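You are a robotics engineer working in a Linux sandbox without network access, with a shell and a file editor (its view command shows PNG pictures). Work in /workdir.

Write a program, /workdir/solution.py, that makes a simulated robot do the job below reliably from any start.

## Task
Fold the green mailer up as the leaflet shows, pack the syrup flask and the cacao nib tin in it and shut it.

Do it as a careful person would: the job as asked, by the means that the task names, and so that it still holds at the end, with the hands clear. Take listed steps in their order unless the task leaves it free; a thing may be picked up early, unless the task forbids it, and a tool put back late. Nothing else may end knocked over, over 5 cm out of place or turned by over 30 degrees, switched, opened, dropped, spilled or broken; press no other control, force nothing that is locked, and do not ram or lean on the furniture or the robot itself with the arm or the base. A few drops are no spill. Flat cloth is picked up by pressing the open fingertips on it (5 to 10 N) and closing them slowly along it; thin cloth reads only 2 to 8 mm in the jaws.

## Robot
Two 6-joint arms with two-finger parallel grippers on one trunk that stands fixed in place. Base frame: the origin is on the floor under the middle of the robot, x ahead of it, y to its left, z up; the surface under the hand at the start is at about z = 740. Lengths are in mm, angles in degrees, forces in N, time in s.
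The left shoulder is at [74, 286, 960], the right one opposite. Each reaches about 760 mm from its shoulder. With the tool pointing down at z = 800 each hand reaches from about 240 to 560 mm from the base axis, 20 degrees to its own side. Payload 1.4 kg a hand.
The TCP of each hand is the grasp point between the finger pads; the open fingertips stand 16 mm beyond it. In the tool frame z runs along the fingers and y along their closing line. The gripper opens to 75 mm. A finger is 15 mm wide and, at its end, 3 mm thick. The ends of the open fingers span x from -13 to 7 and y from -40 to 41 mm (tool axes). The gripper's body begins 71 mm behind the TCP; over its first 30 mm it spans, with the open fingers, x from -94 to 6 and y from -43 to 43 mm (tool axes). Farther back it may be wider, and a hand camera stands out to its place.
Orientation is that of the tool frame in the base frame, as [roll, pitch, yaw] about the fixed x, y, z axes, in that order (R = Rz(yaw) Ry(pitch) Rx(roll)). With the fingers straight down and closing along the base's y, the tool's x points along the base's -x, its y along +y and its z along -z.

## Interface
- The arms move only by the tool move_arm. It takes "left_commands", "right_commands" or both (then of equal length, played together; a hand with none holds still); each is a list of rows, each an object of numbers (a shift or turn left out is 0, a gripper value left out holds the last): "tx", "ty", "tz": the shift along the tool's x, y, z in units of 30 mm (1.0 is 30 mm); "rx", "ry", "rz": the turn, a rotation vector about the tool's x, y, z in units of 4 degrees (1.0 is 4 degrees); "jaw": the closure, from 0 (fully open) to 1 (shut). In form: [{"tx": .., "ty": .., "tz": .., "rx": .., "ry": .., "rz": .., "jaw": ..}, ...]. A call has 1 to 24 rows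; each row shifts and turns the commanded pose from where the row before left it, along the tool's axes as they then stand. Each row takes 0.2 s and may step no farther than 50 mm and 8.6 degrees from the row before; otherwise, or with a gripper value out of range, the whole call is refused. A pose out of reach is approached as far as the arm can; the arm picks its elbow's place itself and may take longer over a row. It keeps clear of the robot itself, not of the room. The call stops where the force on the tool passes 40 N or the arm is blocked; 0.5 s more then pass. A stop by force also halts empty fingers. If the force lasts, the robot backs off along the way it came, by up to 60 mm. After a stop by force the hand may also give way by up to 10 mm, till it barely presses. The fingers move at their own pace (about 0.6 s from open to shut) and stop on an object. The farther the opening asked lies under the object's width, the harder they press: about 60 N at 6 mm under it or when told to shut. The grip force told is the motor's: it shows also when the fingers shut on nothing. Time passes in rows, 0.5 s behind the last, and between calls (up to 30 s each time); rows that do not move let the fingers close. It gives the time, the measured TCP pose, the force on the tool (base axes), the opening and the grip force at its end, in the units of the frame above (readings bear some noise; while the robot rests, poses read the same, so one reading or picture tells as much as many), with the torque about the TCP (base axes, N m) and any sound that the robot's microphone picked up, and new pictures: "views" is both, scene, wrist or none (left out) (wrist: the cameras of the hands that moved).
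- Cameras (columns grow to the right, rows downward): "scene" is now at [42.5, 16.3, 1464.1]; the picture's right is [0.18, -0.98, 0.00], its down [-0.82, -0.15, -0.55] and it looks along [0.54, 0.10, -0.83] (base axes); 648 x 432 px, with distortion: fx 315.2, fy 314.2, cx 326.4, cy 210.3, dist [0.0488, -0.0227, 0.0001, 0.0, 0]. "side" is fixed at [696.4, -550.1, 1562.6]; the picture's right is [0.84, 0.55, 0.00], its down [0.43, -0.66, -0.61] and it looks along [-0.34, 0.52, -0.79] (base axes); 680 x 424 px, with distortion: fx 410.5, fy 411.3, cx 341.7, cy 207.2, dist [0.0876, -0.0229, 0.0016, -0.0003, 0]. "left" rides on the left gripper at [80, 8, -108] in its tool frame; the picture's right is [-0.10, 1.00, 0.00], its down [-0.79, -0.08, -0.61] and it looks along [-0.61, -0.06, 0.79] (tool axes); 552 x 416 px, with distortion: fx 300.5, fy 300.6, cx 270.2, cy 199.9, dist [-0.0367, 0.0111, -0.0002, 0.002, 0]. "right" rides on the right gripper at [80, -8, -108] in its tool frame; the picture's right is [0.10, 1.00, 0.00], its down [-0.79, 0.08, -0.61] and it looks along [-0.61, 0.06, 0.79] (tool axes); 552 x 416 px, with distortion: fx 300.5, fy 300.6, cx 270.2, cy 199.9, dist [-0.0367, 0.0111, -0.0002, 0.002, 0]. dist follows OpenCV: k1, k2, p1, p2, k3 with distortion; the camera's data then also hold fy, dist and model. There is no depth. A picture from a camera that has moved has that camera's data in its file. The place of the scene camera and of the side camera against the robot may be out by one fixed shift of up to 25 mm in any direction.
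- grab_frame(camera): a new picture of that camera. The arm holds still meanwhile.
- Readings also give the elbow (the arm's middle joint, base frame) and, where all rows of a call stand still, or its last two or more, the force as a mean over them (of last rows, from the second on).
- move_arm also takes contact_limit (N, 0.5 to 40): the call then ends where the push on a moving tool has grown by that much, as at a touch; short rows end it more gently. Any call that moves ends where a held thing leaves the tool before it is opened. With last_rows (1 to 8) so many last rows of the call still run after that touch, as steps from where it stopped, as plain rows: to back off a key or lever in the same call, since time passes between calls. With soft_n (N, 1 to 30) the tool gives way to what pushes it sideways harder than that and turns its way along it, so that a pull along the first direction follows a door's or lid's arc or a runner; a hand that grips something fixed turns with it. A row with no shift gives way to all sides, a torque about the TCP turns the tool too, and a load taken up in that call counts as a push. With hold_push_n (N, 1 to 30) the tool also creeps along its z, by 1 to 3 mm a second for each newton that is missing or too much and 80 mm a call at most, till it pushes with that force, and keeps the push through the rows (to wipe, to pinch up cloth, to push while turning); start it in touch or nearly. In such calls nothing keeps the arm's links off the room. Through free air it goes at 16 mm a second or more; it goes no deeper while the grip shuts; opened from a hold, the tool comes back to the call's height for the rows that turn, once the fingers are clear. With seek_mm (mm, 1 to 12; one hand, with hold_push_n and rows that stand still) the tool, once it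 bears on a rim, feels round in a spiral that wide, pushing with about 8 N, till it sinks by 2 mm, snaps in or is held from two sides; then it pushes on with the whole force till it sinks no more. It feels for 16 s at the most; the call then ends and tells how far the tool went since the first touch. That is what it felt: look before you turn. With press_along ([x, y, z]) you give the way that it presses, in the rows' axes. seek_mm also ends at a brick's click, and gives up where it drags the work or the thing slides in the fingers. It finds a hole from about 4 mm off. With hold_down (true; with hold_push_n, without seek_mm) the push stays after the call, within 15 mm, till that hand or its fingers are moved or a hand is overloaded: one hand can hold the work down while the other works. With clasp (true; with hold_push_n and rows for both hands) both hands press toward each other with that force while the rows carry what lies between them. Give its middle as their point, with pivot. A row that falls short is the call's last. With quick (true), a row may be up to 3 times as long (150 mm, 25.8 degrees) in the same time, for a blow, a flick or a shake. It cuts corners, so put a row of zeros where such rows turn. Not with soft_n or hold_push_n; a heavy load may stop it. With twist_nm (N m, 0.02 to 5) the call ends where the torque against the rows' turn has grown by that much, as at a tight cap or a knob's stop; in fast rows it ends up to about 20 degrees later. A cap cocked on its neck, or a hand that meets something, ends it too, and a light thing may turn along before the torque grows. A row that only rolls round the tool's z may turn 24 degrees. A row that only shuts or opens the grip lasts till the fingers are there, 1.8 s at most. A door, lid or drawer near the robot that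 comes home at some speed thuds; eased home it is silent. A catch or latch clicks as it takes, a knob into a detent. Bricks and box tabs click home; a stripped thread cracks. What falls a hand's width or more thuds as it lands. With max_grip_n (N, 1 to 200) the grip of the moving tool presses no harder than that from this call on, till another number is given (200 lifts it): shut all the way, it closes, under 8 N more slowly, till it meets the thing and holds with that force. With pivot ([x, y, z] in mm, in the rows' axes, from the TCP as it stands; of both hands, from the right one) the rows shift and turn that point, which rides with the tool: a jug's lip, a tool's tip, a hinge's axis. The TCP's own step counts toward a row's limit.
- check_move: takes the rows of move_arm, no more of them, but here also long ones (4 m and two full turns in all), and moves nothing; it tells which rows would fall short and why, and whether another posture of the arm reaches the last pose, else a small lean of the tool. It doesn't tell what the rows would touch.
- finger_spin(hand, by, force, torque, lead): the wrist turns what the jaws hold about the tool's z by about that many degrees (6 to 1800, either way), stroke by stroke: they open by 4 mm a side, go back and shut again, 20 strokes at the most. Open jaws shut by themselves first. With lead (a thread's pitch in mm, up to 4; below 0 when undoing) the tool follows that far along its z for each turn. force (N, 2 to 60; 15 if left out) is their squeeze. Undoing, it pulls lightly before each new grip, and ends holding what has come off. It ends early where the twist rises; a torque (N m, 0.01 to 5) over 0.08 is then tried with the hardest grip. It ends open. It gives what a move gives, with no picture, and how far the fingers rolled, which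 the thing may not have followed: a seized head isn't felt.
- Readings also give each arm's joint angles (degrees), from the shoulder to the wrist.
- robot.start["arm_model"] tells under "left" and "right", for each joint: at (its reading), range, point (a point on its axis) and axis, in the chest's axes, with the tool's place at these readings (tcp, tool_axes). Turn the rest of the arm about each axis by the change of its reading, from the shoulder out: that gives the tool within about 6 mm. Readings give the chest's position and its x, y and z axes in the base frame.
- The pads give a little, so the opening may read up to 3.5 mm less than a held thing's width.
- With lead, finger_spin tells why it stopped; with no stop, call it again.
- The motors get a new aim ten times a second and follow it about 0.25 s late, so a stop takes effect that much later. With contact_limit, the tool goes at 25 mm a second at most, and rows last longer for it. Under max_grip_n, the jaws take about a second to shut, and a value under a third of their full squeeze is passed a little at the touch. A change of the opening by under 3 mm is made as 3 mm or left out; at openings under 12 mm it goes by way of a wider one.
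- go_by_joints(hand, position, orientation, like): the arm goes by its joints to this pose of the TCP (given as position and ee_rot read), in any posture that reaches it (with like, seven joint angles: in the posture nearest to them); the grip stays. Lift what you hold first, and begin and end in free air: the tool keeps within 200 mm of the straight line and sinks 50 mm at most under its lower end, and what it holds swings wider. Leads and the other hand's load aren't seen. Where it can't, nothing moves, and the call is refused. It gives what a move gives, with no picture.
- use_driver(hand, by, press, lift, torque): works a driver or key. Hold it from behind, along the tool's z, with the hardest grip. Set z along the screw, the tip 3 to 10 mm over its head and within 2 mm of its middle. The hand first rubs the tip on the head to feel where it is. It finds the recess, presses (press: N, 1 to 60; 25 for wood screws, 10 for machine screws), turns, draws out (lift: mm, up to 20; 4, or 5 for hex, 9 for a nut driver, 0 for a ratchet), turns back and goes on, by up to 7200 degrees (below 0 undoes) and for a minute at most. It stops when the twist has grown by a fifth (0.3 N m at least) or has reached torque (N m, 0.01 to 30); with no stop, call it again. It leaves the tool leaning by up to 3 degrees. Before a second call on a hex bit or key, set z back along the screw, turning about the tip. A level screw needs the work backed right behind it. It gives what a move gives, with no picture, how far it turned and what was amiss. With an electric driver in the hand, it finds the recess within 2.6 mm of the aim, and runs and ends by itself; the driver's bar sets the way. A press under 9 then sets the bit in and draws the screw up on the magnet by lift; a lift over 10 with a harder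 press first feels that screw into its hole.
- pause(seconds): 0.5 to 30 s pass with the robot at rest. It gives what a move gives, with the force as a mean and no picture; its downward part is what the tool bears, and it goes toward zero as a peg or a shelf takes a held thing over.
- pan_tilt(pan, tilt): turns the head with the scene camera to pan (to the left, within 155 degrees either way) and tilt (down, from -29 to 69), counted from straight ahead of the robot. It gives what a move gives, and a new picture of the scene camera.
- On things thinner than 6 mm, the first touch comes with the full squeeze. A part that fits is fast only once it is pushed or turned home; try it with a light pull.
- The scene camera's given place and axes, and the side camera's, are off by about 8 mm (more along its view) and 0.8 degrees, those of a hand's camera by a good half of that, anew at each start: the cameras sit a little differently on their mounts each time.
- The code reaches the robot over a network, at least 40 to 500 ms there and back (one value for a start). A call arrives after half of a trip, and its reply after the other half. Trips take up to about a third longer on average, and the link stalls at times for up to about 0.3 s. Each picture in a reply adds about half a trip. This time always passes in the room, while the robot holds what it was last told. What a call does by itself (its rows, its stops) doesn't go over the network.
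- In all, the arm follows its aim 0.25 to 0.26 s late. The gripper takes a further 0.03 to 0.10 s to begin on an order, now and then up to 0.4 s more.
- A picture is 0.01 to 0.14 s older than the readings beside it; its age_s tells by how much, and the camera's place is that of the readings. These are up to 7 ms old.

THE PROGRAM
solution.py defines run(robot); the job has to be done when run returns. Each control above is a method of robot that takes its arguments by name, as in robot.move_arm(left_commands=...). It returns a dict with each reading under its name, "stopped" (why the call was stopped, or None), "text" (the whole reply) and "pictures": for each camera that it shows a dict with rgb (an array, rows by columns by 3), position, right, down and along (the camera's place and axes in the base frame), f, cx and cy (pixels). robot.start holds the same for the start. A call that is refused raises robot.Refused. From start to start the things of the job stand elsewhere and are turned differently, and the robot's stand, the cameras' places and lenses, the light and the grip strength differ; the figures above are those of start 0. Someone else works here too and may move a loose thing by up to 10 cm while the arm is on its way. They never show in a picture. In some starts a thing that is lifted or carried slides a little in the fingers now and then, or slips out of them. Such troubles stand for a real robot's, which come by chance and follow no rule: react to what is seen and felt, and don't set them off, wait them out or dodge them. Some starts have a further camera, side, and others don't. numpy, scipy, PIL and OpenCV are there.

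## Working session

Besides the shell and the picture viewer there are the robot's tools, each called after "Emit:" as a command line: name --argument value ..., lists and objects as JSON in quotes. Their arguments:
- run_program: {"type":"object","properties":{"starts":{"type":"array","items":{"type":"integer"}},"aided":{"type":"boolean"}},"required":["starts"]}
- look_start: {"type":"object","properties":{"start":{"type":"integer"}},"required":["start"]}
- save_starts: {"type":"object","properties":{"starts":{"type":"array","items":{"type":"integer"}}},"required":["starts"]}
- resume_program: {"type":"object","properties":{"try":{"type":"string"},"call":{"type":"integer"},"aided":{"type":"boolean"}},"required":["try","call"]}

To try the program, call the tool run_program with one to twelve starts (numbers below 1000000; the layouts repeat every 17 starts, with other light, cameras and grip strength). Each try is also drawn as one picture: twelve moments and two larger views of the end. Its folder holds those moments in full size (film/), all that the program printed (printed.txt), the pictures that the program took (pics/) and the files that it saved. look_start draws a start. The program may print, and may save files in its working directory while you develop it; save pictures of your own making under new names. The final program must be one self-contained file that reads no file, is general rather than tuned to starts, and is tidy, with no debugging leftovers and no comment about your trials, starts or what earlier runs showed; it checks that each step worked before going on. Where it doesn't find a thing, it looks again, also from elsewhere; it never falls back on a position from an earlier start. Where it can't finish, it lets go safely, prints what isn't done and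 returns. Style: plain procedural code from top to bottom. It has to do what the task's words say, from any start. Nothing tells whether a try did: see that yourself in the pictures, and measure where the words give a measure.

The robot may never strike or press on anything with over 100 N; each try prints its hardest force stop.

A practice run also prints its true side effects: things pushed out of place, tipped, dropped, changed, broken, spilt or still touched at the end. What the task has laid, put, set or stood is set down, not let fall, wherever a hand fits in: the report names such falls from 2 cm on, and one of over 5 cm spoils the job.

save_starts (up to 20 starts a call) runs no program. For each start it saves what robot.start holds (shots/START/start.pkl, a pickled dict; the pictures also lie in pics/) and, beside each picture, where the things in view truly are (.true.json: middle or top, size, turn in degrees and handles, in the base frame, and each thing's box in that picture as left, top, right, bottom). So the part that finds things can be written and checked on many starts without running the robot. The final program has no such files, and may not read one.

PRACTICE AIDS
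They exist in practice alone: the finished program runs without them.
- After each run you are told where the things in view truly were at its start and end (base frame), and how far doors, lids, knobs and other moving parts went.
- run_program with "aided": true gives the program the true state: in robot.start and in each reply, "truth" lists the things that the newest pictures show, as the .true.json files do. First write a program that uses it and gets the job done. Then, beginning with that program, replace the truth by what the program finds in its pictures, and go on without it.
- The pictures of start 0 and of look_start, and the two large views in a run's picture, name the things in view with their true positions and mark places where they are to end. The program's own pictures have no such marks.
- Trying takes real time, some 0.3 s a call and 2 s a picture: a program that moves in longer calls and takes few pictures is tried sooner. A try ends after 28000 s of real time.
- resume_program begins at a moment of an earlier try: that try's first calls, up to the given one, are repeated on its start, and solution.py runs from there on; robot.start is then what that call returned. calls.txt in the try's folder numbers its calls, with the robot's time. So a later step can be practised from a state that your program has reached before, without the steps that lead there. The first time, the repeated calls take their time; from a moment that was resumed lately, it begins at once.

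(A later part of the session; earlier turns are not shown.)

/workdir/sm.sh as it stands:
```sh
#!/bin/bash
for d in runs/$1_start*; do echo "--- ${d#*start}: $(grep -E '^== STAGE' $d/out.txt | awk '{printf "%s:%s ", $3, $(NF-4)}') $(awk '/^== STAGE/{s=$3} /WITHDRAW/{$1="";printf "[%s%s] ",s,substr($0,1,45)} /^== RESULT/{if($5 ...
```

```bash
cd /workdir && ./sm.sh 052; python3 sew2.py 052
```

```text
--- 102: 0:0 1:23 2:32 3:40 4:85 5:86 6:101 7:116 8:132 9:218 10:302 11:321 12:341 13:359 14:368  [8 the end walls do not stand upright] [9 the left finger did not get under the side w] 
--- 151: 0:0 1:23 2:25 3:33 4:83 5:84 6:100 7:114 8:130 9:235 10:269 11:288 12:306 13:324  [8 the end walls have given way] [8 the end walls do not stand upright] [13 False] [13 the mailer is not seen as expected] [13 fetch_mailer:358 SHORT/CRASH] [13 a place is out of reach] [13 withdraw:896 SHORT/CRASH] [13 withdraw:898 SHORT/CRASH] [13 withdraw:899 SHORT/CRASH] [13 withdraw:899 SHORT/CRASH] [13 fetch_mailer:358 SHORT/CRASH] [13 a place is out of reach] [13 withdraw:898 SHORT/CRASH] [13 withdraw:898 SHORT/CRASH] [13 withdraw:899 SHORT/CRASH] [13 withdraw:899 SHORT/CRASH] [13 withdraw:901 SHORT/CRASH] [13 withdraw:898 SHORT/CRASH] [13 withdraw:898 SHORT/CRASH] [13 withdraw:899 SHORT/CRASH] [13 withdraw:899 SHORT/CRASH] [13 withdraw:901 SHORT/CRASH] [13 a place is out of reach] [13 withdraw:898 SHORT/CRASH] [13 withdraw:898 SHORT/CRASH] [13 withdraw:899 SHORT/CRASH] [13 withdraw:899 SHORT/CRASH] [13 withdraw:901 SHORT/CRASH] [13 withdraw:898 SHORT/CRASH] [13 withdraw:898 SHORT/CRASH] [13 withdraw:899 SHORT/CRASH] [13 withdraw:899 SHORT/CRASH] [13 withdraw:901 SHORT/CRASH] 
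--- 177: 0:0 1:23 2:32 3:40 4:85 5:86 6:101 7:115 8:131 9:209 10:282 11:301 12:320 13:338 14:347  [8 the end walls do not stand upright] [9 the left finger did not get under the side w] 
--- 178: 0:0 1:23 2:32 3:40 4:85 5:86 6:100 7:115 8:131 9:179 10:215 11:234 12:253 13:271 14:280  
--- 179: 0:0 1:23 2:25 3:41 4:90 5:91 6:106 7:120 8:136 9:181 10:222 11:239 12:256 13:274 14:283  
--- 180: 0:0 1:23 2:40 3:49 4:99 5:100 6:114 7:129 8:145 9:220 10:256 11:275 12:294 13:312 14:321  [8 the end walls do not stand upright] 
--- 182: 0:0 1:23 2:32 3:40 4:85 5:86 6:101 7:116 8:132 9:187 10:223 11:241 12:259 13:277 14:286  
--- 183: 0:0 1:23 2:38 3:46 4:94 5:95 6:109 7:124 8:140 9:187 10:223 11:245 12:262 13:280 14:289  
--- 185: 0:0 1:23 2:25 3:33 4:81 5:82 6:97 7:112 8:128  [8 the end walls have given way] [8 the end walls have given way] [8 the end walls have given way] [8 the end walls have given way] [8 the end walls have given way] 
--- 186: 0:0 1:23 2:32 3:40 4:143 5:144 6:158 7:174 8:190 9:266 10:303 11:323 12:342 13:360 14:369  [3 the right finger did not get under the side ] [8 the end walls do not stand upright] 
--- 187: 0:0 1:23 2:32 3:40 4:86 5:87 6:101 7:116 8:132 9:212 10:249 11:268 12:287 13:305 14:314  [8 the end walls do not stand upright] 
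--- 190: 0:0 1:23 2:25 3:33 4:81 5:82 6:97 7:111 8:127 9:179 10:213 11:232 12:251 13:269 14:278  
052102 y1 T[x-77 y4 z70 F9 r2 b64 f70 d10/9] [g44 x-78 z61 F15 r1 b64 f85 d-1/5]
052102 y3 T[x-77 y5 z69 F9 r2 b64 f70 d11/8] [g45 x-79 z62 F18 r-0 b76 f77 d9/2] [g33 x-79 z59 F16 r-0 b79 f82 d6/1] [g29 x-77 z57 F16 r-3 b82 f84 d5/3] [g17 x-77 z54 F16 r-6 b84 f89 d1/2] True
052151 y2 T[x-75 y3 z72 F9 r3 b64 f72 d8/12]
052151 y1 T[x-74 y5 z71 F11 r3 b64 f75 d11/13] [g45 x-73 z65 F19 r4 b78 f69 d8/-5]
052151 y-3 T[x-74 y-1 z73 F9 r3 b64 f69 d5/12] [g45 x-75 z66 F19 r6 b71 f78 d4/1] [g36 x-72 z65 F19 r0 b79 f76 d5/-1] [g26 x-71 z62 F18 r3 b83 f80 d5/-3] [g18 x-70 z60 F17 r8 b86 f84 d5/-3] True
052177 y-1 T[x-73 y1 z72 F11 r2 b65 f70 d8/12] [g44 x-71 z68 F18 r2 b73 f83 d3/10] [g36 x-71 z64 F19 r-7 b83 f81 d2/12] [g28 x-71 z62 F18 r-7 b82 f86 d-1/11] [g21 x-71 z58 F18 r-11 b83 f90 d-7/14]
052177 y3 T[x-73 y6 z72 F9 r2 b65 f70 d13/7] [g45 x-72 z67 F17 r3 b79 f78 d12/3] [g36 x-71 z66 F19 r4 b82 f82 d13/-0] [g28 x-70 z63 F17 r8 b84 f87 d12/1] True
052178 y0 T[x-75 y0 z69 F10 r2 b64 f70 d5/12] T[x-76 y5 z69 F9 r2 b64 f70 d10/7] [g45 x-77 z61 F18 r1 b77 f78 d8/4] [g37 x-77 z58 F18 r1 b81 f82 d8/5] [g25 x-76 z55 F18 r1 b86 f87 d7/4] True
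052179 y2 T[x-74 y4 z72 F10 r2 b65 f70 d11/9] [g45 x-74 z65 F18 r2 b76 f83 d7/9] [g36 x-73 z62 F18 r-5 b84 f82 d5/10] [g28 x-73 z61 F20 r-5 b85 f87 d4/8] True
052180 y0 T[x-76 y1 z69 F11 r1 b64 f70 d6/12] [g45 x-76 z64 F18 r0 b72 f83 d1/11] [g34 x-74 z60 F18 r-10 b82 f82 d-2/13] [g26 x-74 z57 F18 r-13 b80 f89 d-7/14] [g23 x-74 z56 F18 r-12 b79 f92 d-4/10]
052180 y5 T[x-76 y5 z69 F10 r2 b64 f70 d10/8] [g45 x-76 z63 F18 r1 b78 f80 d9/6] [g36 x-74 z61 F20 r-1 b83 f83 d10/5] [g26 x-74 z59 F20 r-1 b87 f87 d10/3] True
052182 y0 T[x-75 y-1 z71 F10 r1 b64 f70 d4/14] T[x-76 y6 z71 F9 r2 b64 f70 d11/7] [g48 x-75 z65 F18 r2 b77 f77 d10/4] [g34 x-74 z62 F18 r1 b84 f83 d10/4] [g30 x-74 z61 F18 r2 b86 f85 d11/3] [g24 x-73 z58 F19 r3 b88 f88 d9/4] True
052183 y3 T[x-74 y6 z71 F9 r3 b65 f73 d13/11] T[x-74 y3 z71 F9 r3 b65 f70 d10/10] [g44 x-74 z65 F16 r2 b76 f82 d8/7] [g36 x-74 z62 F19 r-2 b83 f83 d6/9] [g26 x-74 z59 F18 r-2 b86 f88 d5/8] True
052185 y0 T[x-73 y4 z72 F11 r3 b64 f74 d9/13]
052185 y0 T[x-72 y5 z72 F9 r3 b62 f75 d8/14]
052185 y-1 T[x-72 y4 z72 F8 r3 b64 f74 d9/14]
052185 y-1 T[x-71 y3 z72 F8 r3 b64 f73 d8/14]
052186 y2 T[x-76 y2 z70 F10 r1 b64 f70 d8/11] [g45 x-75 z63 F17 r-1 b74 f80 d1/10] [g37 x-75 z60 F18 r-6 b79 f81 d-1/11] [g25 x-75 z56 F17 r-8 b78 f89 d-8/13] [g22 x-75 z53 F15 r-12 b64 f92 d-23/11]
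052186 y6 T[x-75 y6 z69 F8 r2 b64 f70 d12/7] [g48 x-76 z63 F20 r1 b77 f76 d10/3] [g33 x-75 z60 F18 r3 b83 f83 d11/1] [g26 x-75 z57 F17 r6 b86 f87 d10/2] True
052187 y1 T[x-73 y3 z71 F9 r2 b64 f68 d8/7] [g45 x-74 z64 F15 r1 b64 f84 d-0/4]
052187 y6 T[x-74 y6 z71 F7 r2 b64 f70 d12/7] [g45 x-74 z64 F16 r1 b79 f79 d14/2] [g37 x-74 z62 F18 r2 b81 f84 d13/2] [g27 x-74 z60 F18 r2 b85 f88 d13/0] True
052190 y3 T[x-74 y6 z71 F7 r2 b64 f70 d12/7] [g46 x-74 z64 F16 r2 b76 f80 d10/4] [g36 x-73 z62 F19 r-2 b84 f82 d11/5] [g26 x-73 z59 F19 r-2 b87 f87 d10/3] True
```

```bash
cd /workdir && sed -n 330,660p job.py
```

```text
def raise_end_walls():
    if not straighten((min(360, S['limit'] - 303), 0, -85), (14, 25, 5)):
        return False
    lift_blank()
    fold_back_wall()
    fold_front_wall()
    set_place((375, 5, -90))
    S['folds'] = {'front': 71, 'back': 56}
    park(*HANDS)
    folds = survey('front', 'back')
    return folds['front'] > 52 and folds['back'] > 42


# ---------------------------------------------------------------- ears and side walls

ENDS = {'back': 1, 'front': -1}
HOME = vec(378, 0, -90)


def fetch_mailer():
    """The left hand takes the front wall and brings the mailer back; where that wall leans too near the robot,
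    it slides the mailer by its base."""
    def on_wall(place, out=0):
        wall = compose(box_frame(place), panel('front', {'front': max(66, S['folds']['front'])}))
        return wall_spot(wall, -32 - out, 35)

    places = np.linspace(S['place'], HOME, 4)
    set_place(HOME)
    if S['folds']['front'] < 80 and places[0, 0] < 350:
        drag({'left': [vec(x, y, TABLE + CARD) for x, y, _ in places]}, 2.8)
    else:
        go('left', *swing('left', on_wall(places[0], 90)), gap=50)
        go('left', on_wall(places[0]), step=15)
        pinch('left', on_wall(places[0]))
        near('left', *map(on_wall, places), step=15, tolerance=5, mask=(1, 1, 0))
        go('left', S['aim']['left'], gap=40, rest=2)
        go('left', on_wall(HOME, 90))
    park('left')


def survey_at_home(*free, scan=()):
    """A survey that first fetches the mailer back if it has strayed."""
    leeway = (28, 28, 7) if survey(*free, scan=scan).get('left wall', 0) > 80 else (19, 25, 6)
    for _ in range(3):
        if (abs(S['place'] - HOME - [5, 0, 0]) > leeway).any():
            fetch_mailer()
            survey(*free, scan=scan)
    return S['folds']


def holder(hand, z, push=0):
    """Two fingertips on the base, near the hand's own side."""
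    x, out, back = (46, 18, 12) if hand == 'left' else (38, 12, 18)
    s, R = side(hand), ori(hand, 0, out, back)
    return at((-s * (x + z * out / 150), -3 - z * back / 110, z), R, (0, 0, -push), finger(R, (-s, 0, -.5), 30))


def hold(hand):
    go(hand, holder(hand, 150), holder(hand, 40), gap=30)
    go(hand, holder(hand, 8), holder(hand, 3, 18), step=15)
    if local(here(hand))[0][2] > 16:
        raise Setback('the ' + hand + ' hand did not get down to the base')


def unhold(hand):
    go(hand, holder(hand, 8), holder(hand, 150))


def sweep_ear(hand, end):
    """Shut fingers push an ear in from outside and nearly flat against its wall, so that it stays square."""
    s, t, name = -side(hand), ENDS[end], f'{hand} {end} ear'
    R = rot(2, -s * 14) @ ori(hand, -66, 43) if t > 0 else rot(2, s * 6) @ ori(hand, -82, 43)
    wall, ear = S['folds'][end], S['folds'].get(name, 0)

    def on_ear(angle, push):
        folds = {name: angle, end: np.interp(angle, [0, 20, 50, 115], [wall + 5, wall / 2 + 46, wall / 2 + 50, 60])}
        if ear > 45:
            folds[end] = 60
        S['folds'].update(folds)  # dev
        return at(on(name, folds, (s * 124, t * 83, -3)), R, push * panel(name, folds)[1][:, 2])

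    if ear > 45:
        go(hand, at((s * 170, t * 40, 80), R), at((s * 125, t * 45, 42), R), gap=0)
        go(hand, on_ear(80, 1), step=12)
    else:
        go(hand, at((s * 190, t * 60, 90), R), at((s * 185, t * 95, 60), R), at((s * 165, t * 103, 27), R),
           at((s * 126, t * 103, 27), R), gap=0)
        go(hand, on_ear(0, 1), on_ear(20, 2.4), on_ear(45, 2.4), on_ear(70, 2.4), on_ear(95, 2.3), step=12)
    near(hand, on_ear(115, 2.2), on_ear(140, 2), on_ear(166, 2), step=12, mask=(1, 1, 0), tolerance=5, tries=1)
    go(hand, on_ear(125, 1), on_ear(90, 0), at((s * 140, t * 40, 45), R), at((s * 200, t * 20, 80), R), step=20)
    S['folds'].update({name: 80, end: 55})


def fold_ears(hand):
    ears = [f'{hand} {end} ear' for end in ENDS]
    survey_at_home(*ENDS, scan=ears)
    hold(other(hand))
    for _ in range(3):
        for end, ear in zip(ENDS, ears):
            if S['folds'][ear] < 70:
                sweep_ear(hand, end)
        folds = survey(*ENDS, scan=ears)
        if min(folds[ear] for ear in ears) >= 70:
            break
    unhold(other(hand))
    park(*HANDS)
    return min(folds[ear] for ear in ears) > 62


def on_door(hand, angle, r, lean, push):
    """The lower fingertip under a side wall that stands at an angle."""
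    s, c, n = -side(hand), np.cos(np.radians(angle)), np.sin(np.radians(angle))
    R = rot(0, angle / 10) @ pad(hand, lean)
    S['folds'][hand + ' wall'] = angle  # dev
    return at((s * (93.2 + r * c + 1.4 * n), -5, 1.4 + r * n - 1.4 * c), R, (-s * push * n, 0, push * c),
              finger(R, (s, 0, -.5), 75, 5))


def raise_door(hand, *further):
    """Swing a side wall up while its lining is still straight."""
    if S['folds'].get(hand + ' wall', 0) < 20:
        scoop(hand)
    else:
        go(hand, at((-side(hand) * 260, -14, 110), pad(hand, 45)), wrapping(hand, 66, 245, 30, gap=20), gap=20)
    go(hand, on_door(hand, 20, 85, 60, 1), step=12, gap=75, gradual=True)
    near(hand, on_door(hand, 35, 72, 60, 2), *(on_door(hand, *k) for k in further), step=12, mask=(1, 0, 0),
         tolerance=4, tries=1)


def crease_right_wall():
    """Bend the right wall far over, so that it stands high enough to clear the ears when the end walls rise."""
    survey_at_home(*ENDS, scan=['right wall'])
    hold('left')
    raise_door('right', (60, 64, 55, 2.5), (90, 62, 40, 2.5), (122, 62, 35, 3.8))
    go('right', *(on_door('right', *k) for k in ((90, 64, 40, 2), (60, 68, 50, 0), (45, 76, 55, 0), (45, 175, 55, 0))),
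       step=20)
    S['folds'].update({'right wall': 62, 'back': 46, 'front': 55})
    unhold('left')
    park(*HANDS)
    return survey(*ENDS, 'right front ear', 'right back ear', scan=['right wall'])['right wall'] > 52


def draw_wall(end):
    """The edge of a finger presses on a left ear's top and draws it inward, which lifts its wall."""
    t, R = ENDS[end], ori('left', -90, 47)
    y = np.clip(abs(on('left ' + end + ' ear', S['folds'], (-138, t * 111, 0))[1]), 46, 64)

    def on_top(y, z, down=0, inward=0):
        return at((-74, t * y, z), R, (0, -t * inward, -down), finger(R, (0, t, 0), 24, -5))

    go('left', on_top(y, 100), gap=24)
    go('left', on_top(y, 78), on_top(y, 70, 4), step=8)
    S['folds'][end] = 80  # dev
    go('left', on_top(42, 68, 5, .5), on_top(26, 66, 5, .5), step=8)
    S['folds'][end] = 68
    go('left', *(shifted(here('left'), [0, 0, z]) for z in (8, 34)), step=12)


def rail(hand, x, z, down=0, inward=0, y=0, yaw=-90, roll=0):
    """The slanted edges of the fingers laid level across a side of the mailer."""
    s = -side(hand)
    return at((s * x, y, z), rot(0, roll) @ ori(hand, yaw, 47), (-s * inward, 0, -down), (-5, 0, 0))


def lift_rails():
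    x, y, z = local(here('left'))[0]
    go('left', rail('left', -x, z + 3, 2, y=y), step=6)
    go('left', rail('left', -x, 100, y=y), rail('left', 120, 125, yaw=-60), step=20)


def stand_end_walls():
    """Both left fingers press on the tops of the left ears and close till both end walls are nearly upright:
    any farther, and a lining lands on them; less far, and it lands on the ears. The lower finger raises its wall
    the more, so a roll of the hand evens them out."""
    y = S['rail'] - 3
    go('left', rail('left', 120, 125, yaw=-60), rail('left', 72, 98, y=y), gap=75)
    for k in range(3):
        go('left', *(rail('left', 72, z, down, y=y, roll=2.5) for z, down in ((82, 0), (75, 0), (70, 8))), step=6)
        miss = local(here('left'))[0][1] - S['rail']
        if abs(miss) < 2.6 or k == 2:
            break
        y -= .8 * miss
    go('left', *(rail('left', 72, 69, down, y=y, roll=2.5) for down in (11, 13, 15, 17)), gap=63, gradual=True)
    if abs(local(here('left'))[0][1] - S['rail']) > 11:
        lift_rails()
        raise Setback('the end walls have given way')
    S['folds'].update(front=82, back=80)
    gap, rise = 46, -1.2
    for k in range(7):
        x, z = np.interp(gap, [20, 50], [69, 72]), np.interp(gap, [20, 50], [58.5, 66])
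        goal = rail('left', x, z, 17, 1.5, y - .4 * (rise + 1.2), roll=np.clip(-57 * rise / (gap + 6), -11, 11))
        go('left', goal, step=.8, gap=gap, gradual=True, rest=1)
        folds = survey(scan=ENDS)
        back, front = (folds[end] - S['upright'] for end in ENDS)
        if max(abs(back), abs(front)) < 1.8 or back < -18 or front < -13:
            break
        gap = np.clip(gap + max(-8 if k else -11, .95 * (front + back)), 19, 50)
        rise = np.clip(rise + .6 * (front - back), -7, 7)
    if max(abs(back), abs(front)) > 2.7:
        lift_rails()
        S['rail'] = np.clip(S['rail'] + np.clip(.5 * (front - back), -4, 4), -3, 11)
        raise Setback('the end walls do not stand upright')


def wrapping(hand, lean, x, z, inward=0, down=0, gap=58):
    s, R = -side(hand), rot(0, 20) @ pad(hand, lean)
    return at((s * x, -14, z), R, (-s * inward, 0, -down), finger(R, (s, 0, -.5), gap))


def astride(hand, z, down=0, x=90):
    return at((-side(hand) * x, -8, z), rot(0, 19) @ pad(hand, 0), (0, 0, -down))


def wall_names(hand):
    return [hand + part for part in (' wall', ' top', ' lining')]


def rolled(hand):
    """A side wall stays upright only with its tabs in their slots."""
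    survey(scan=wall_names(hand))
    if S['folds'][hand + ' wall'] > 80:
        S['folds'].update(dict.fromkeys(wall_names(hand), 90))
    return S['folds'][hand + ' wall'] > 80


def wrap(hand):
    """One finger stands the side wall up while the other rolls its lining over the ears; then they squeeze it."""
    G = lambda *f: S['folds'].update(zip(wall_names(hand), f), **{hand + ' front ear': 90, hand + ' back ear': 90})  # dev
    G(85, 0, 0)  # dev
    go(hand, wrapping(hand, 66, 170, 40), wrapping(hand, 62, 125, 50, 1), step=15, gap=58, gradual=True)
    G(90, 45, 10)  # dev
    near(hand, wrapping(hand, 52, 99, 54, 2.5, 1.5), step=12, mask=(1, 0, 1))
    G(90, 97, 25)  # dev
    go(hand, wrapping(hand, 25, 98, 56, 2, 3), wrapping(hand, 0, 98, 55, 0, 4), step=12)
    if local(here(hand))[0][2] > 64:
        S['upright'] -= 1
        raise Setback('the ' + hand + ' lining has caught on an end wall')
    G(90, 90, 68)  # dev
    go(hand, wrapping(hand, 0, 97, 35, 0, 4, 46), wrapping(hand, 0, 96, 13, 0, 3, 35), step=6, gap=35, gradual=True)
    near(hand, wrapping(hand, 0, 96, 13, 0, 1, 35), mask=(0, 1, 1), tries=2)
    held = slack(shifted(S['aim'][hand], 5 * side(hand) * S['box'][1][:, 0]))._replace(point=np.zeros(3))
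    S['folds'].update(dict.fromkeys(wall_names(hand) + [hand + ' front ear', hand + ' back ear'], 90))
    go(hand, held, gap=0, gradual=True, step=4, max_grip_n=200, rest=4)


def clear_of_wall(hand):
    return at((-side(hand) * 150, -10, 130), ori(hand, -30, 35))


def sink_tabs(hand):
    """Squeezed, the tabs are over their slots: the fingers press down and ease off till the lining slides."""
    held = S['aim'][hand]
    for _ in range(2):
        if opening(hand) > 10.5:
            go(hand, held, gap=0, rest=6)
    if not 5 < opening(hand) < 13:
        go(hand, held, gap=50, rest=2)
        raise Setback('the ' + hand + ' wall does not close')
    held = held._replace(push=vec(0, 0, -21, 0, 0, 0))
    insist(hand, held, step=8)
    for grip in (13, 9, 6):
        insist(hand, held, gap=0, max_grip_n=grip, rest=4)
    go(hand, astride(hand, 15), gap=30, max_grip_n=200, rest=2)
    go(hand, astride(hand, 110), clear_of_wall(hand))


def seat_wall(hand):
    """Press on a rolled wall's top, which clicks its tabs home."""
    def on_top(z, down=0):
        return rail(hand, 66, z, down, y=-3, yaw=-86)

    go(hand, clear_of_wall(hand), on_top(100), gap=0)
    go(hand, on_top(78), on_top(72, 24), step=8, rest=1)
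    go(hand, on_top(76), on_top(100), clear_of_wall(hand))


def roll_wall(hand):
    """Roll a side wall over and lock it, till both its tabs have clicked."""
    clicks, stays = S['clicks'], False
    for _ in range(3):
        if stays:
            go(hand, astride(hand, 110), gap=48)
            near(hand, astride(hand, 60), astride(hand, 15), step=15, mask=(0, 1, 1), tries=1)
            go(hand, S['aim'][hand], gap=0, max_grip_n=200, rest=4)
        else:
            go(hand, wrapping(hand, 55, 250, 110, gap=20), wrapping(hand, 66, 235, 32, gap=20), gap=20)
            wrap(hand)
        sink_tabs(hand)
        stays = rolled(hand)
        if stays:
            seat_wall(hand)
            if S['clicks'] >= clicks + 2:
                break
            stays = rolled(hand)
    return stays


def close_right_wall():
    ears = [f'left {end} ear' for end in ENDS]
    folds = survey_at_home(*ears, scan=[*ENDS, *wall_names('right')])
    if folds['right wall'] > 80:
        seat_wall('right')
        park('right')
        return rolled('right')
    splayed = [end for end, ear in zip(ENDS, ears) if folds[ear] < 80]
    if splayed or min(folds[end] for end in ENDS) < 62:
        hold('right')
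        for end in splayed:
            sweep_ear('left', end)
            survey(*ears, scan=ENDS)
        go('left', rail('left', 120, 125, yaw=-60))
        for end in ENDS:
            if S['folds'][end] < 62:
                draw_wall(end)
        unhold('right')
        go('right', wrapping('right', 20, 130, 175), wrapping('right', 45, 215, 165))
        survey(scan=ENDS)
    stand_end_walls()
    done = roll_wall('right')
    go('left', rail('left', 68, 62, 6, 2), rail('left', 56, 64, 4, 2), step=6)
    go('left', rail('left', 60, 100), rail('left', 150, 130, yaw=-40))
    park(*HANDS)
    return done


def close_left_wall():
    survey_at_home(*ENDS, 'left front ear', 'left back ear', scan=wall_names('left'))
    if S['folds']['left wall'] > 80:
        seat_wall('left')
        park('left')
        return rolled('left')
```

```bash
cd /workdir && sed -n 660,962p job.py
```

```text
        return rolled('left')
    go('right', astride('right', 120), astride('right', 36), gap=44)
    go('right', astride('right', 36), gap=0, max_grip_n=200, rest=3)
    go('right', astride('right', 36, 12))
    for _ in range(3):
        if S['folds']['left wall'] > 28:
            break
        raise_door('left', (60, 64, 60, 2.5), (85, 60, 58, 2.5))
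        go('left', *(on_door('left', *k) for k in ((60, 66, 58, 1), (40, 76, 60, 0), (35, 175, 60, 0))), step=20)
        survey(scan=['left wall'])
    done = S['folds']['left wall'] > 28 and roll_wall('left')
    go('right', astride('right', 36), gap=44, rest=2)
    go('right', astride('right', 125))
    park(*HANDS)
    if done:
        S['folds'].update(dict.fromkeys([*ENDS, *wall_names('left')], 90))
    return done


# ---------------------------------------------------------------- packing

def in_mailer(name):
    """Whether an item's colour shows inside the mailer."""
    view = scene_view()
    inside = np.zeros(view.green.shape, np.uint8)
    cv2.fillConvexPoly(inside, np.int32(block(view, vec(165, 105, 50), S['place'])), 1)
    seen = cv2.findNonZero(cv2.morphologyEx(item_mask(view, name) & inside, cv2.MORPH_OPEN, np.ones((2, 2), np.uint8)))
    return seen is not None and len(seen) > .1 * cv2.contourArea(block(view, ITEMS[name], S['place']))


def pick(name):
    """Take an item across its width; gives the hand."""
    place = locate(name)
    hand = hand_for(place)
    if norm(from_shoulder(hand, place)) > 460 or abs(local(box_frame(place))[0][0]) < 230:
        slide_item(name, place)
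        place = locate(name)

    def over(z):
        p = vec(*place[:2], TABLE + z)
        turns = [rot(2, place[2] + k) @ ori(hand, 90, 15) for k in (0, 180)]
        return spot((p, min(turns, key=lambda R: abs(ik(hand, (vec(*p[:2], TABLE), R))[0][5] + 20))))

    go(hand, *swing(hand, over(110)), over(55), gap=75)
    seen = find_item(wrist_view(hand), name)
    if seen is None or norm(seen[:2] - place[:2]) > 22 or abs((seen[2] - place[2] + 90) % 180 - 90) > 10:
        raise Setback('the ' + name + ' is not where it was')
    place[:2] += .65 * (seen[:2] - place[:2])
    near(hand, over(35), over(8), step=15, tolerance=2, mask=(1, 1, 0))
    if here(hand).p[2] > TABLE + 17:
        raise Setback('the fingers did not get down beside the ' + name)
    go(hand, S['aim'][hand], gap=0, max_grip_n=25, rest=5)
    if not 46 < opening(hand) < 57:
        raise Setback('the ' + name + ' is not in the fingers')
    return hand


def pack(name):
    survey_at_home()
    if name in S['packed'] and in_mailer(name):
        return True
    hand = pick(name)
    origin, height = S['aim'][hand], here(hand).p[2] - TABLE
    floor = CARD + sum(ITEMS[below][2] for below in S['packed'] if below != name)

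    def inside(z, down=0, x=0):
        return at((-side(hand) * x, 5 - z * .14, height + floor + z + 3), ori(hand, 90, 15, 8), (0, 0, -down))

    S['packed'] = list(dict.fromkeys(S['packed'] + [name]))
    try:
        go(hand, shifted(origin, [0, 0, 45]))
        go(hand, *swing(hand, inside(45 - floor, 0, 210)))
        survey()
        go(hand, inside(96 - floor, 0, 180), inside(96 - floor))
        bias = near(hand, inside(15), tolerance=3, step=20, mask=(1, 1, 0))
        go(hand, shifted(inside(-1, 2), bias), step=8)
        if lag(hand, inside(0))[2] < -20 or opening(hand) < 40:
            raise Setback('the ' + name + ' did not get down into the mailer')
    except Setback:
        if opening(hand) > 40:
            go(hand, shifted(S['aim'][hand], [0, 0, TABLE + 115 - S['aim'][hand].p[2]]))
            go(hand, *swing(hand, shifted(origin, [0, 0, 100])), shifted(origin, [0, 0, 25]))
            go(hand, origin, step=8)
        raise
    go(hand, slack(S['aim'][hand]), gap=60, rest=3)
    go(hand, inside(100 - floor), inside(130 - floor, 0, 215))
    park(hand)
    return in_mailer(name)


# ---------------------------------------------------------------- the lid

WINGS = 'left wing', 'right wing'


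def crease_wings():
    """Both hands pinch the wings and bend them forward, in turn far past square."""
    def on_wing(hand, angle, out=0):
        grip = vec(-side(hand) * (118 + out), 183.6 + out * .7, CARD / 2), rot(0, -90) @ ori(hand, 90, 52)
        S['folds'][hand + ' wing'] = angle  # dev
        return at(*compose(panel(hand + ' wing', {'back': 90, hand + ' wing': angle}), grip))

    angles = {h: S['folds'][h + ' wing'] for h in HANDS}
    go_both(lambda h: swing(h, on_wing(h, angles[h], 54)), gap=50)
    go_both(lambda h: on_wing(h, angles[h]), step=20)
    go_both(lambda h: on_wing(h, angles[h]), gap=0, max_grip_n=200, rest=2)
    if not all(.8 < opening(h) < 5 for h in HANDS):
        raise Setback('a wing is not in the fingers')
    set_place((385, 0, -90))
    for turns in (((25, 25), (50, 45), (82, 45), (116, 45)), ((85, 52), (60, 60), (60, 88), (60, 116)),
                  ((60, 88), (60, 60))):
        go_both(lambda h: [on_wing(h, pair[HANDS.index(h)]) for pair in turns], step=15)
    go_both(lambda h: on_wing(h, 60), gap=30, rest=1)
    go_both(lambda h: on_wing(h, 60, 44))
    S['folds'].update(dict.fromkeys(WINGS, 60))


def squeeze_wings():
    """Astride the lid, the fingers press both wings flat against it, from where they spring back to square."""
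    def astride_lid(hand, x, front, gap, inward=0):
        s = -side(hand)
        p, R = compose(panel('lid', {'back': 90}), (vec(s * x, 187.6, front), rot(0, -90) @ ori(hand, 90, 65)))
        return at(p, R, (-s * inward, 0, 0), finger(R, (0, -1, 0), gap))

    def path(*stops):
        return lambda h: [astride_lid(h, *stop) for stop in stops]

    go_both(lambda h: swing(h, astride_lid(h, 170, 70, 54)) + [astride_lid(h, 150, 38, 54)], gap=54)
    go_both(path((112, 38, 54)), step=15)
    S['folds'].update(dict.fromkeys(WINGS, 100))  # dev
    go_both(path((96, 41, 54, 2), (74, 42, 54, 4)), step=8)
    S['folds'].update(dict.fromkeys(WINGS, 172))  # dev
    go_both(path((54, 33, 40, 3), (45, 21, 24, 1.5), (41, 5, 6)), step=5, gap=0, gradual=True, max_grip_n=200, rest=2)
    S['folds'].update(dict.fromkeys(WINGS, 93))
    go_both(path((48, 25, 28), (80, 42, 54)), step=10, gap=54, gradual=True)
    go_both(path((170, 40, 54)))


def fold_wings():
    folds = survey_at_home(scan=WINGS)
    if min(folds[name] for name in WINGS) < 50:
        crease_wings()
        folds = survey(scan=WINGS)
    for _ in range(2):
        if 50 <= min(folds[name] for name in WINGS) < 88:
            squeeze_wings()
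            folds = survey(scan=WINGS)
    park(*HANDS)
    return min(folds[name] for name in WINGS) > 85


def crease_tuck():
    """The hand pinches the tuck flap and bends it forward, tipping the mailer back to have room for the turn."""
    def on_tuck(tilt, angle, out=0, back=0, down=0, moment=0):
        folds, tip_back = {'back': 90, 'lid': tilt / 10, 'tuck': angle}, rot(0, -tilt)
        grip = vec(40 + out / 2, 269.3 + out, CARD / 2), rot(0, -90) @ ori('right', 90, 28, out / 5)
        pose = compose((vec(0, 58, 0) - tip_back @ [0, 58, 0], tip_back), compose(panel('tuck', folds), grip))
        S['folds'].update(folds)  # dev
        return at(*pose, (0, back, -down), twist=(moment, 0, 0))

    angle = np.clip(survey_at_home(scan=['tuck'])['tuck'], 0, 60)
    go('right', *swing('right', on_tuck(0, angle, 55)), gap=50)
    go('right', on_tuck(0, angle), step=20)
    pinch('right', on_tuck(0, angle))
    go('right', on_tuck(12, max(20, angle), 0, .2, 5, 90), on_tuck(25, 60, 0, -.6, 4.5, 200),
       on_tuck(35, 95, 0, -.6, 4.5, 290), on_tuck(42, 119, 0, -1, 4.5, 350), step=15)
    go('right', on_tuck(32, 95, 0, -1, 3, 200), on_tuck(15, 72, 0, -.3, 3, 80), on_tuck(0, 58, 0, 0, 2), step=15)
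    go('right', on_tuck(0, 58), gap=40, rest=1)
    go('right', on_tuck(0, 58, 45), shifted(on_tuck(0, 58, 45), 130 * S['box'][1][:, 0]))
    S['folds'].update(tuck=60, lid=0)
    return survey(scan=['tuck'])['tuck'] > 48


def tuck_in():
    """One finger bends the tuck flap under, the other bears on the lid; so held, the flap is led in behind the
    front wall."""
    def on_flap(lid, tuck, turn, gap, back=0, down=0, lean=55, r=42):
        folds, R = {'back': 90, 'lid': lid, 'tuck': tuck}, rot(0, turn) @ ori('right', 90, lean)
        S['folds'].update(folds)  # dev
        return at(on('tuck', folds, (-3, 235.3 + r, 0)), R, (0, back, -down), finger(R, (0, -1, 0), gap, 5))

    def press_home():
        if lag('right', S['aim']['right'])[2] < -2.5:
            make_up(['right'], 2.5, 1, (0, 0, 1))

    ajar, tuck, axes = np.clip(S['folds']['lid'], 0, 36), np.clip(S['folds']['tuck'], 50, 85), S['box'][1]
    over = shifted(on_flap(ajar, tuck, ajar - 20, 68, r=50), [0, 0, 14])
    go('right', on_flap(ajar, tuck, 10, 68)._replace(p=over.p + axes @ [45, -20, 35]),
       shifted(over, axes @ [10, 0, 15]), over, gap=68)
    go('right', on_flap(ajar + 1, tuck + 2, ajar - 22, 68, -.3, .8, r=50),
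       on_flap(ajar + 7, 88, ajar - 24, 68, .4, 2.4, r=44), step=8)
    go('right', on_flap(ajar + 7, 113, ajar - 26, 68, .8, 3.8), step=8)
    press_home()
    wedge = on_flap(ajar + 8, 115, ajar - 26, 46, 0, 3)
    insist('right', wedge, step=8, gap=46, gradual=True, rest=1)
    press_home()
    off = axes.T @ lag('right', wedge, (0, 1, 1))
    track('right', *(shifted(on_flap(lid, 116, lid - 35, 46, -1.2, 3, 55 - lid / 4), -axes @ rot(0, lid - ajar - 8) @ off)
                     for lid in (20, 32, 44, 54, 63) if lid > ajar + 12), step=10)
    p, R = local(tip('right'))
    rear = p + R @ finger(R, (0, 1, 0), 46, 5)

    def on_lid(gap, turn, y, z, down):
        Q = rot(0, turn) @ ori('right', 90, 42)
        return at((rear[0], rear[1] + y, z), Q, (0, -.8, -down), finger(Q, (0, 1, 0), gap, 5))

    S['folds'].update(lid=70, tuck=103)  # dev
    insist('right', on_lid(53, 14, -1, rear[2] - 3, 4.5), step=6, gap=53, gradual=True)
    insist('right', on_lid(66, -8, -3, rear[2] - 8, 4.5), step=6, gap=66, gradual=True)
    S['folds'].update(lid=83, tuck=96)


def lid_from_side():
    """The lid's angle; from above, a lid that is ajar looks shut."""
    go('left', *swing('left', at((-190, 10, 130), ori('left', 90, 45))), gap=75)
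    S['folds'] = folds = fit_mailer(wrist_view('left'), S['place'], S['folds'], scan=['lid', 'tuck'])[1]
    if folds['lid'] > 62:
        folds['tuck'] = 180 - folds['lid']
    park('left')
    return folds['lid']


def shut_lid():
    def on_lid(z, down=0):
        R = rot(0, -12) @ ori('right', 90, 42)
        return at((-3, -22, z), R, (0, -.8, -down), finger(R, (0, 1, 0), 66, 5))

    if S['why']:
        survey(scan=['lid', 'tuck'])
        lid_from_side()
    if S['folds']['lid'] < 62:
        survey_at_home('tuck')
        tuck_in()
    else:
        go('right', *swing('right', on_lid(150)), on_lid(110), gap=66)
    go('right', on_lid(79, 5), on_lid(69, 12), step=8)
    S['folds'].update(lid=90, tuck=90)
    down = local(here('right'))[0][2] < 79
    go('right', on_lid(76), on_lid(150))
    park('right')
    tucked = survey('tuck')['tuck'] > 70
    return lid_from_side() > 84 and tucked and down


# ---------------------------------------------------------------- the job

def withdraw():
    """Open the fingers, draw the hands back along them and take them out of the way, the last one moved first."""
    clear = 965 if 'lid' in S['folds'] else 905
    for h in sorted(HANDS, key=lambda hand: hand not in S['moved']) * 2:
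        held = spot(tip(h))
        if held.p[2] < 900 or abs(held.p[1]) < 300:
            grips = opening(h) > .8 and S['reply'][h + '_grasp_force'] > 4
            insist(h, held, step=15)
            insist(h, held, gap=min(75, opening(h) + 20) if grips else None, max_grip_n=200, rest=2)
            insist(h, shifted(held, vec(0, 0, 15) - 60 * held.R[:, 2] * [.5, 1, 1]), step=20)
            insist(h, shifted(S['aim'][h], [0, 0, max(0, clear - S['aim'][h].p[2])]))
        if not parked(h):
            insist(h, *swing(h, parking(h)))
        reseat(h)


def attempt(step, *arguments):
    """Try a step till its own check says that it is done."""
    S['why'] = ''
    for _ in range(4):
        try:
            if step(*arguments):
                return True
            S['why'] = 'its check failed'
        except Setback as setback:
            S['why'] = str(setback)
            withdraw()
    return False


STEPS = [('finding the mailer', measure_arms),
         ('making room round the flask', clear_item, 'syrup flask'),
         ('making room round the tin', clear_item, 'cacao nib tin'),
         ('raising the front and back wall', raise_end_walls),
         ('setting the mailer straight', straighten, (376, 0, -90), (10, 20, 4)),
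         ('folding the left ears in', fold_ears, 'left'),
         ('folding the right ears in', fold_ears, 'right'),
         ('creasing the right wall', crease_right_wall),
         ('rolling the right wall over', close_right_wall),
         ('rolling the left wall over', close_left_wall),
         ('packing the flask', pack, 'syrup flask'),
         ('packing the tin', pack, 'cacao nib tin'),
         ('folding the wings', fold_wings),
         ('folding the tuck flap', crease_tuck),
         ('shutting the lid', shut_lid)]


def run(robot):
    begin(robot)
    S.update(folds={}, packed=[], upright=86.7, rail=3, why='')
    S['mount'] = {h: compose(invert(reading(h)), camera_pose(robot.start['pictures'][h])) for h in HANDS}
    for k, (_, step, *arguments) in enumerate(STEPS):
        if not attempt(step, *arguments):
            withdraw()
            print('Not done:', ', '.join(what for what, *_ in STEPS[k:]) + '.', S['why'])
            return
    print('The mailer is folded, packed and shut.')
```

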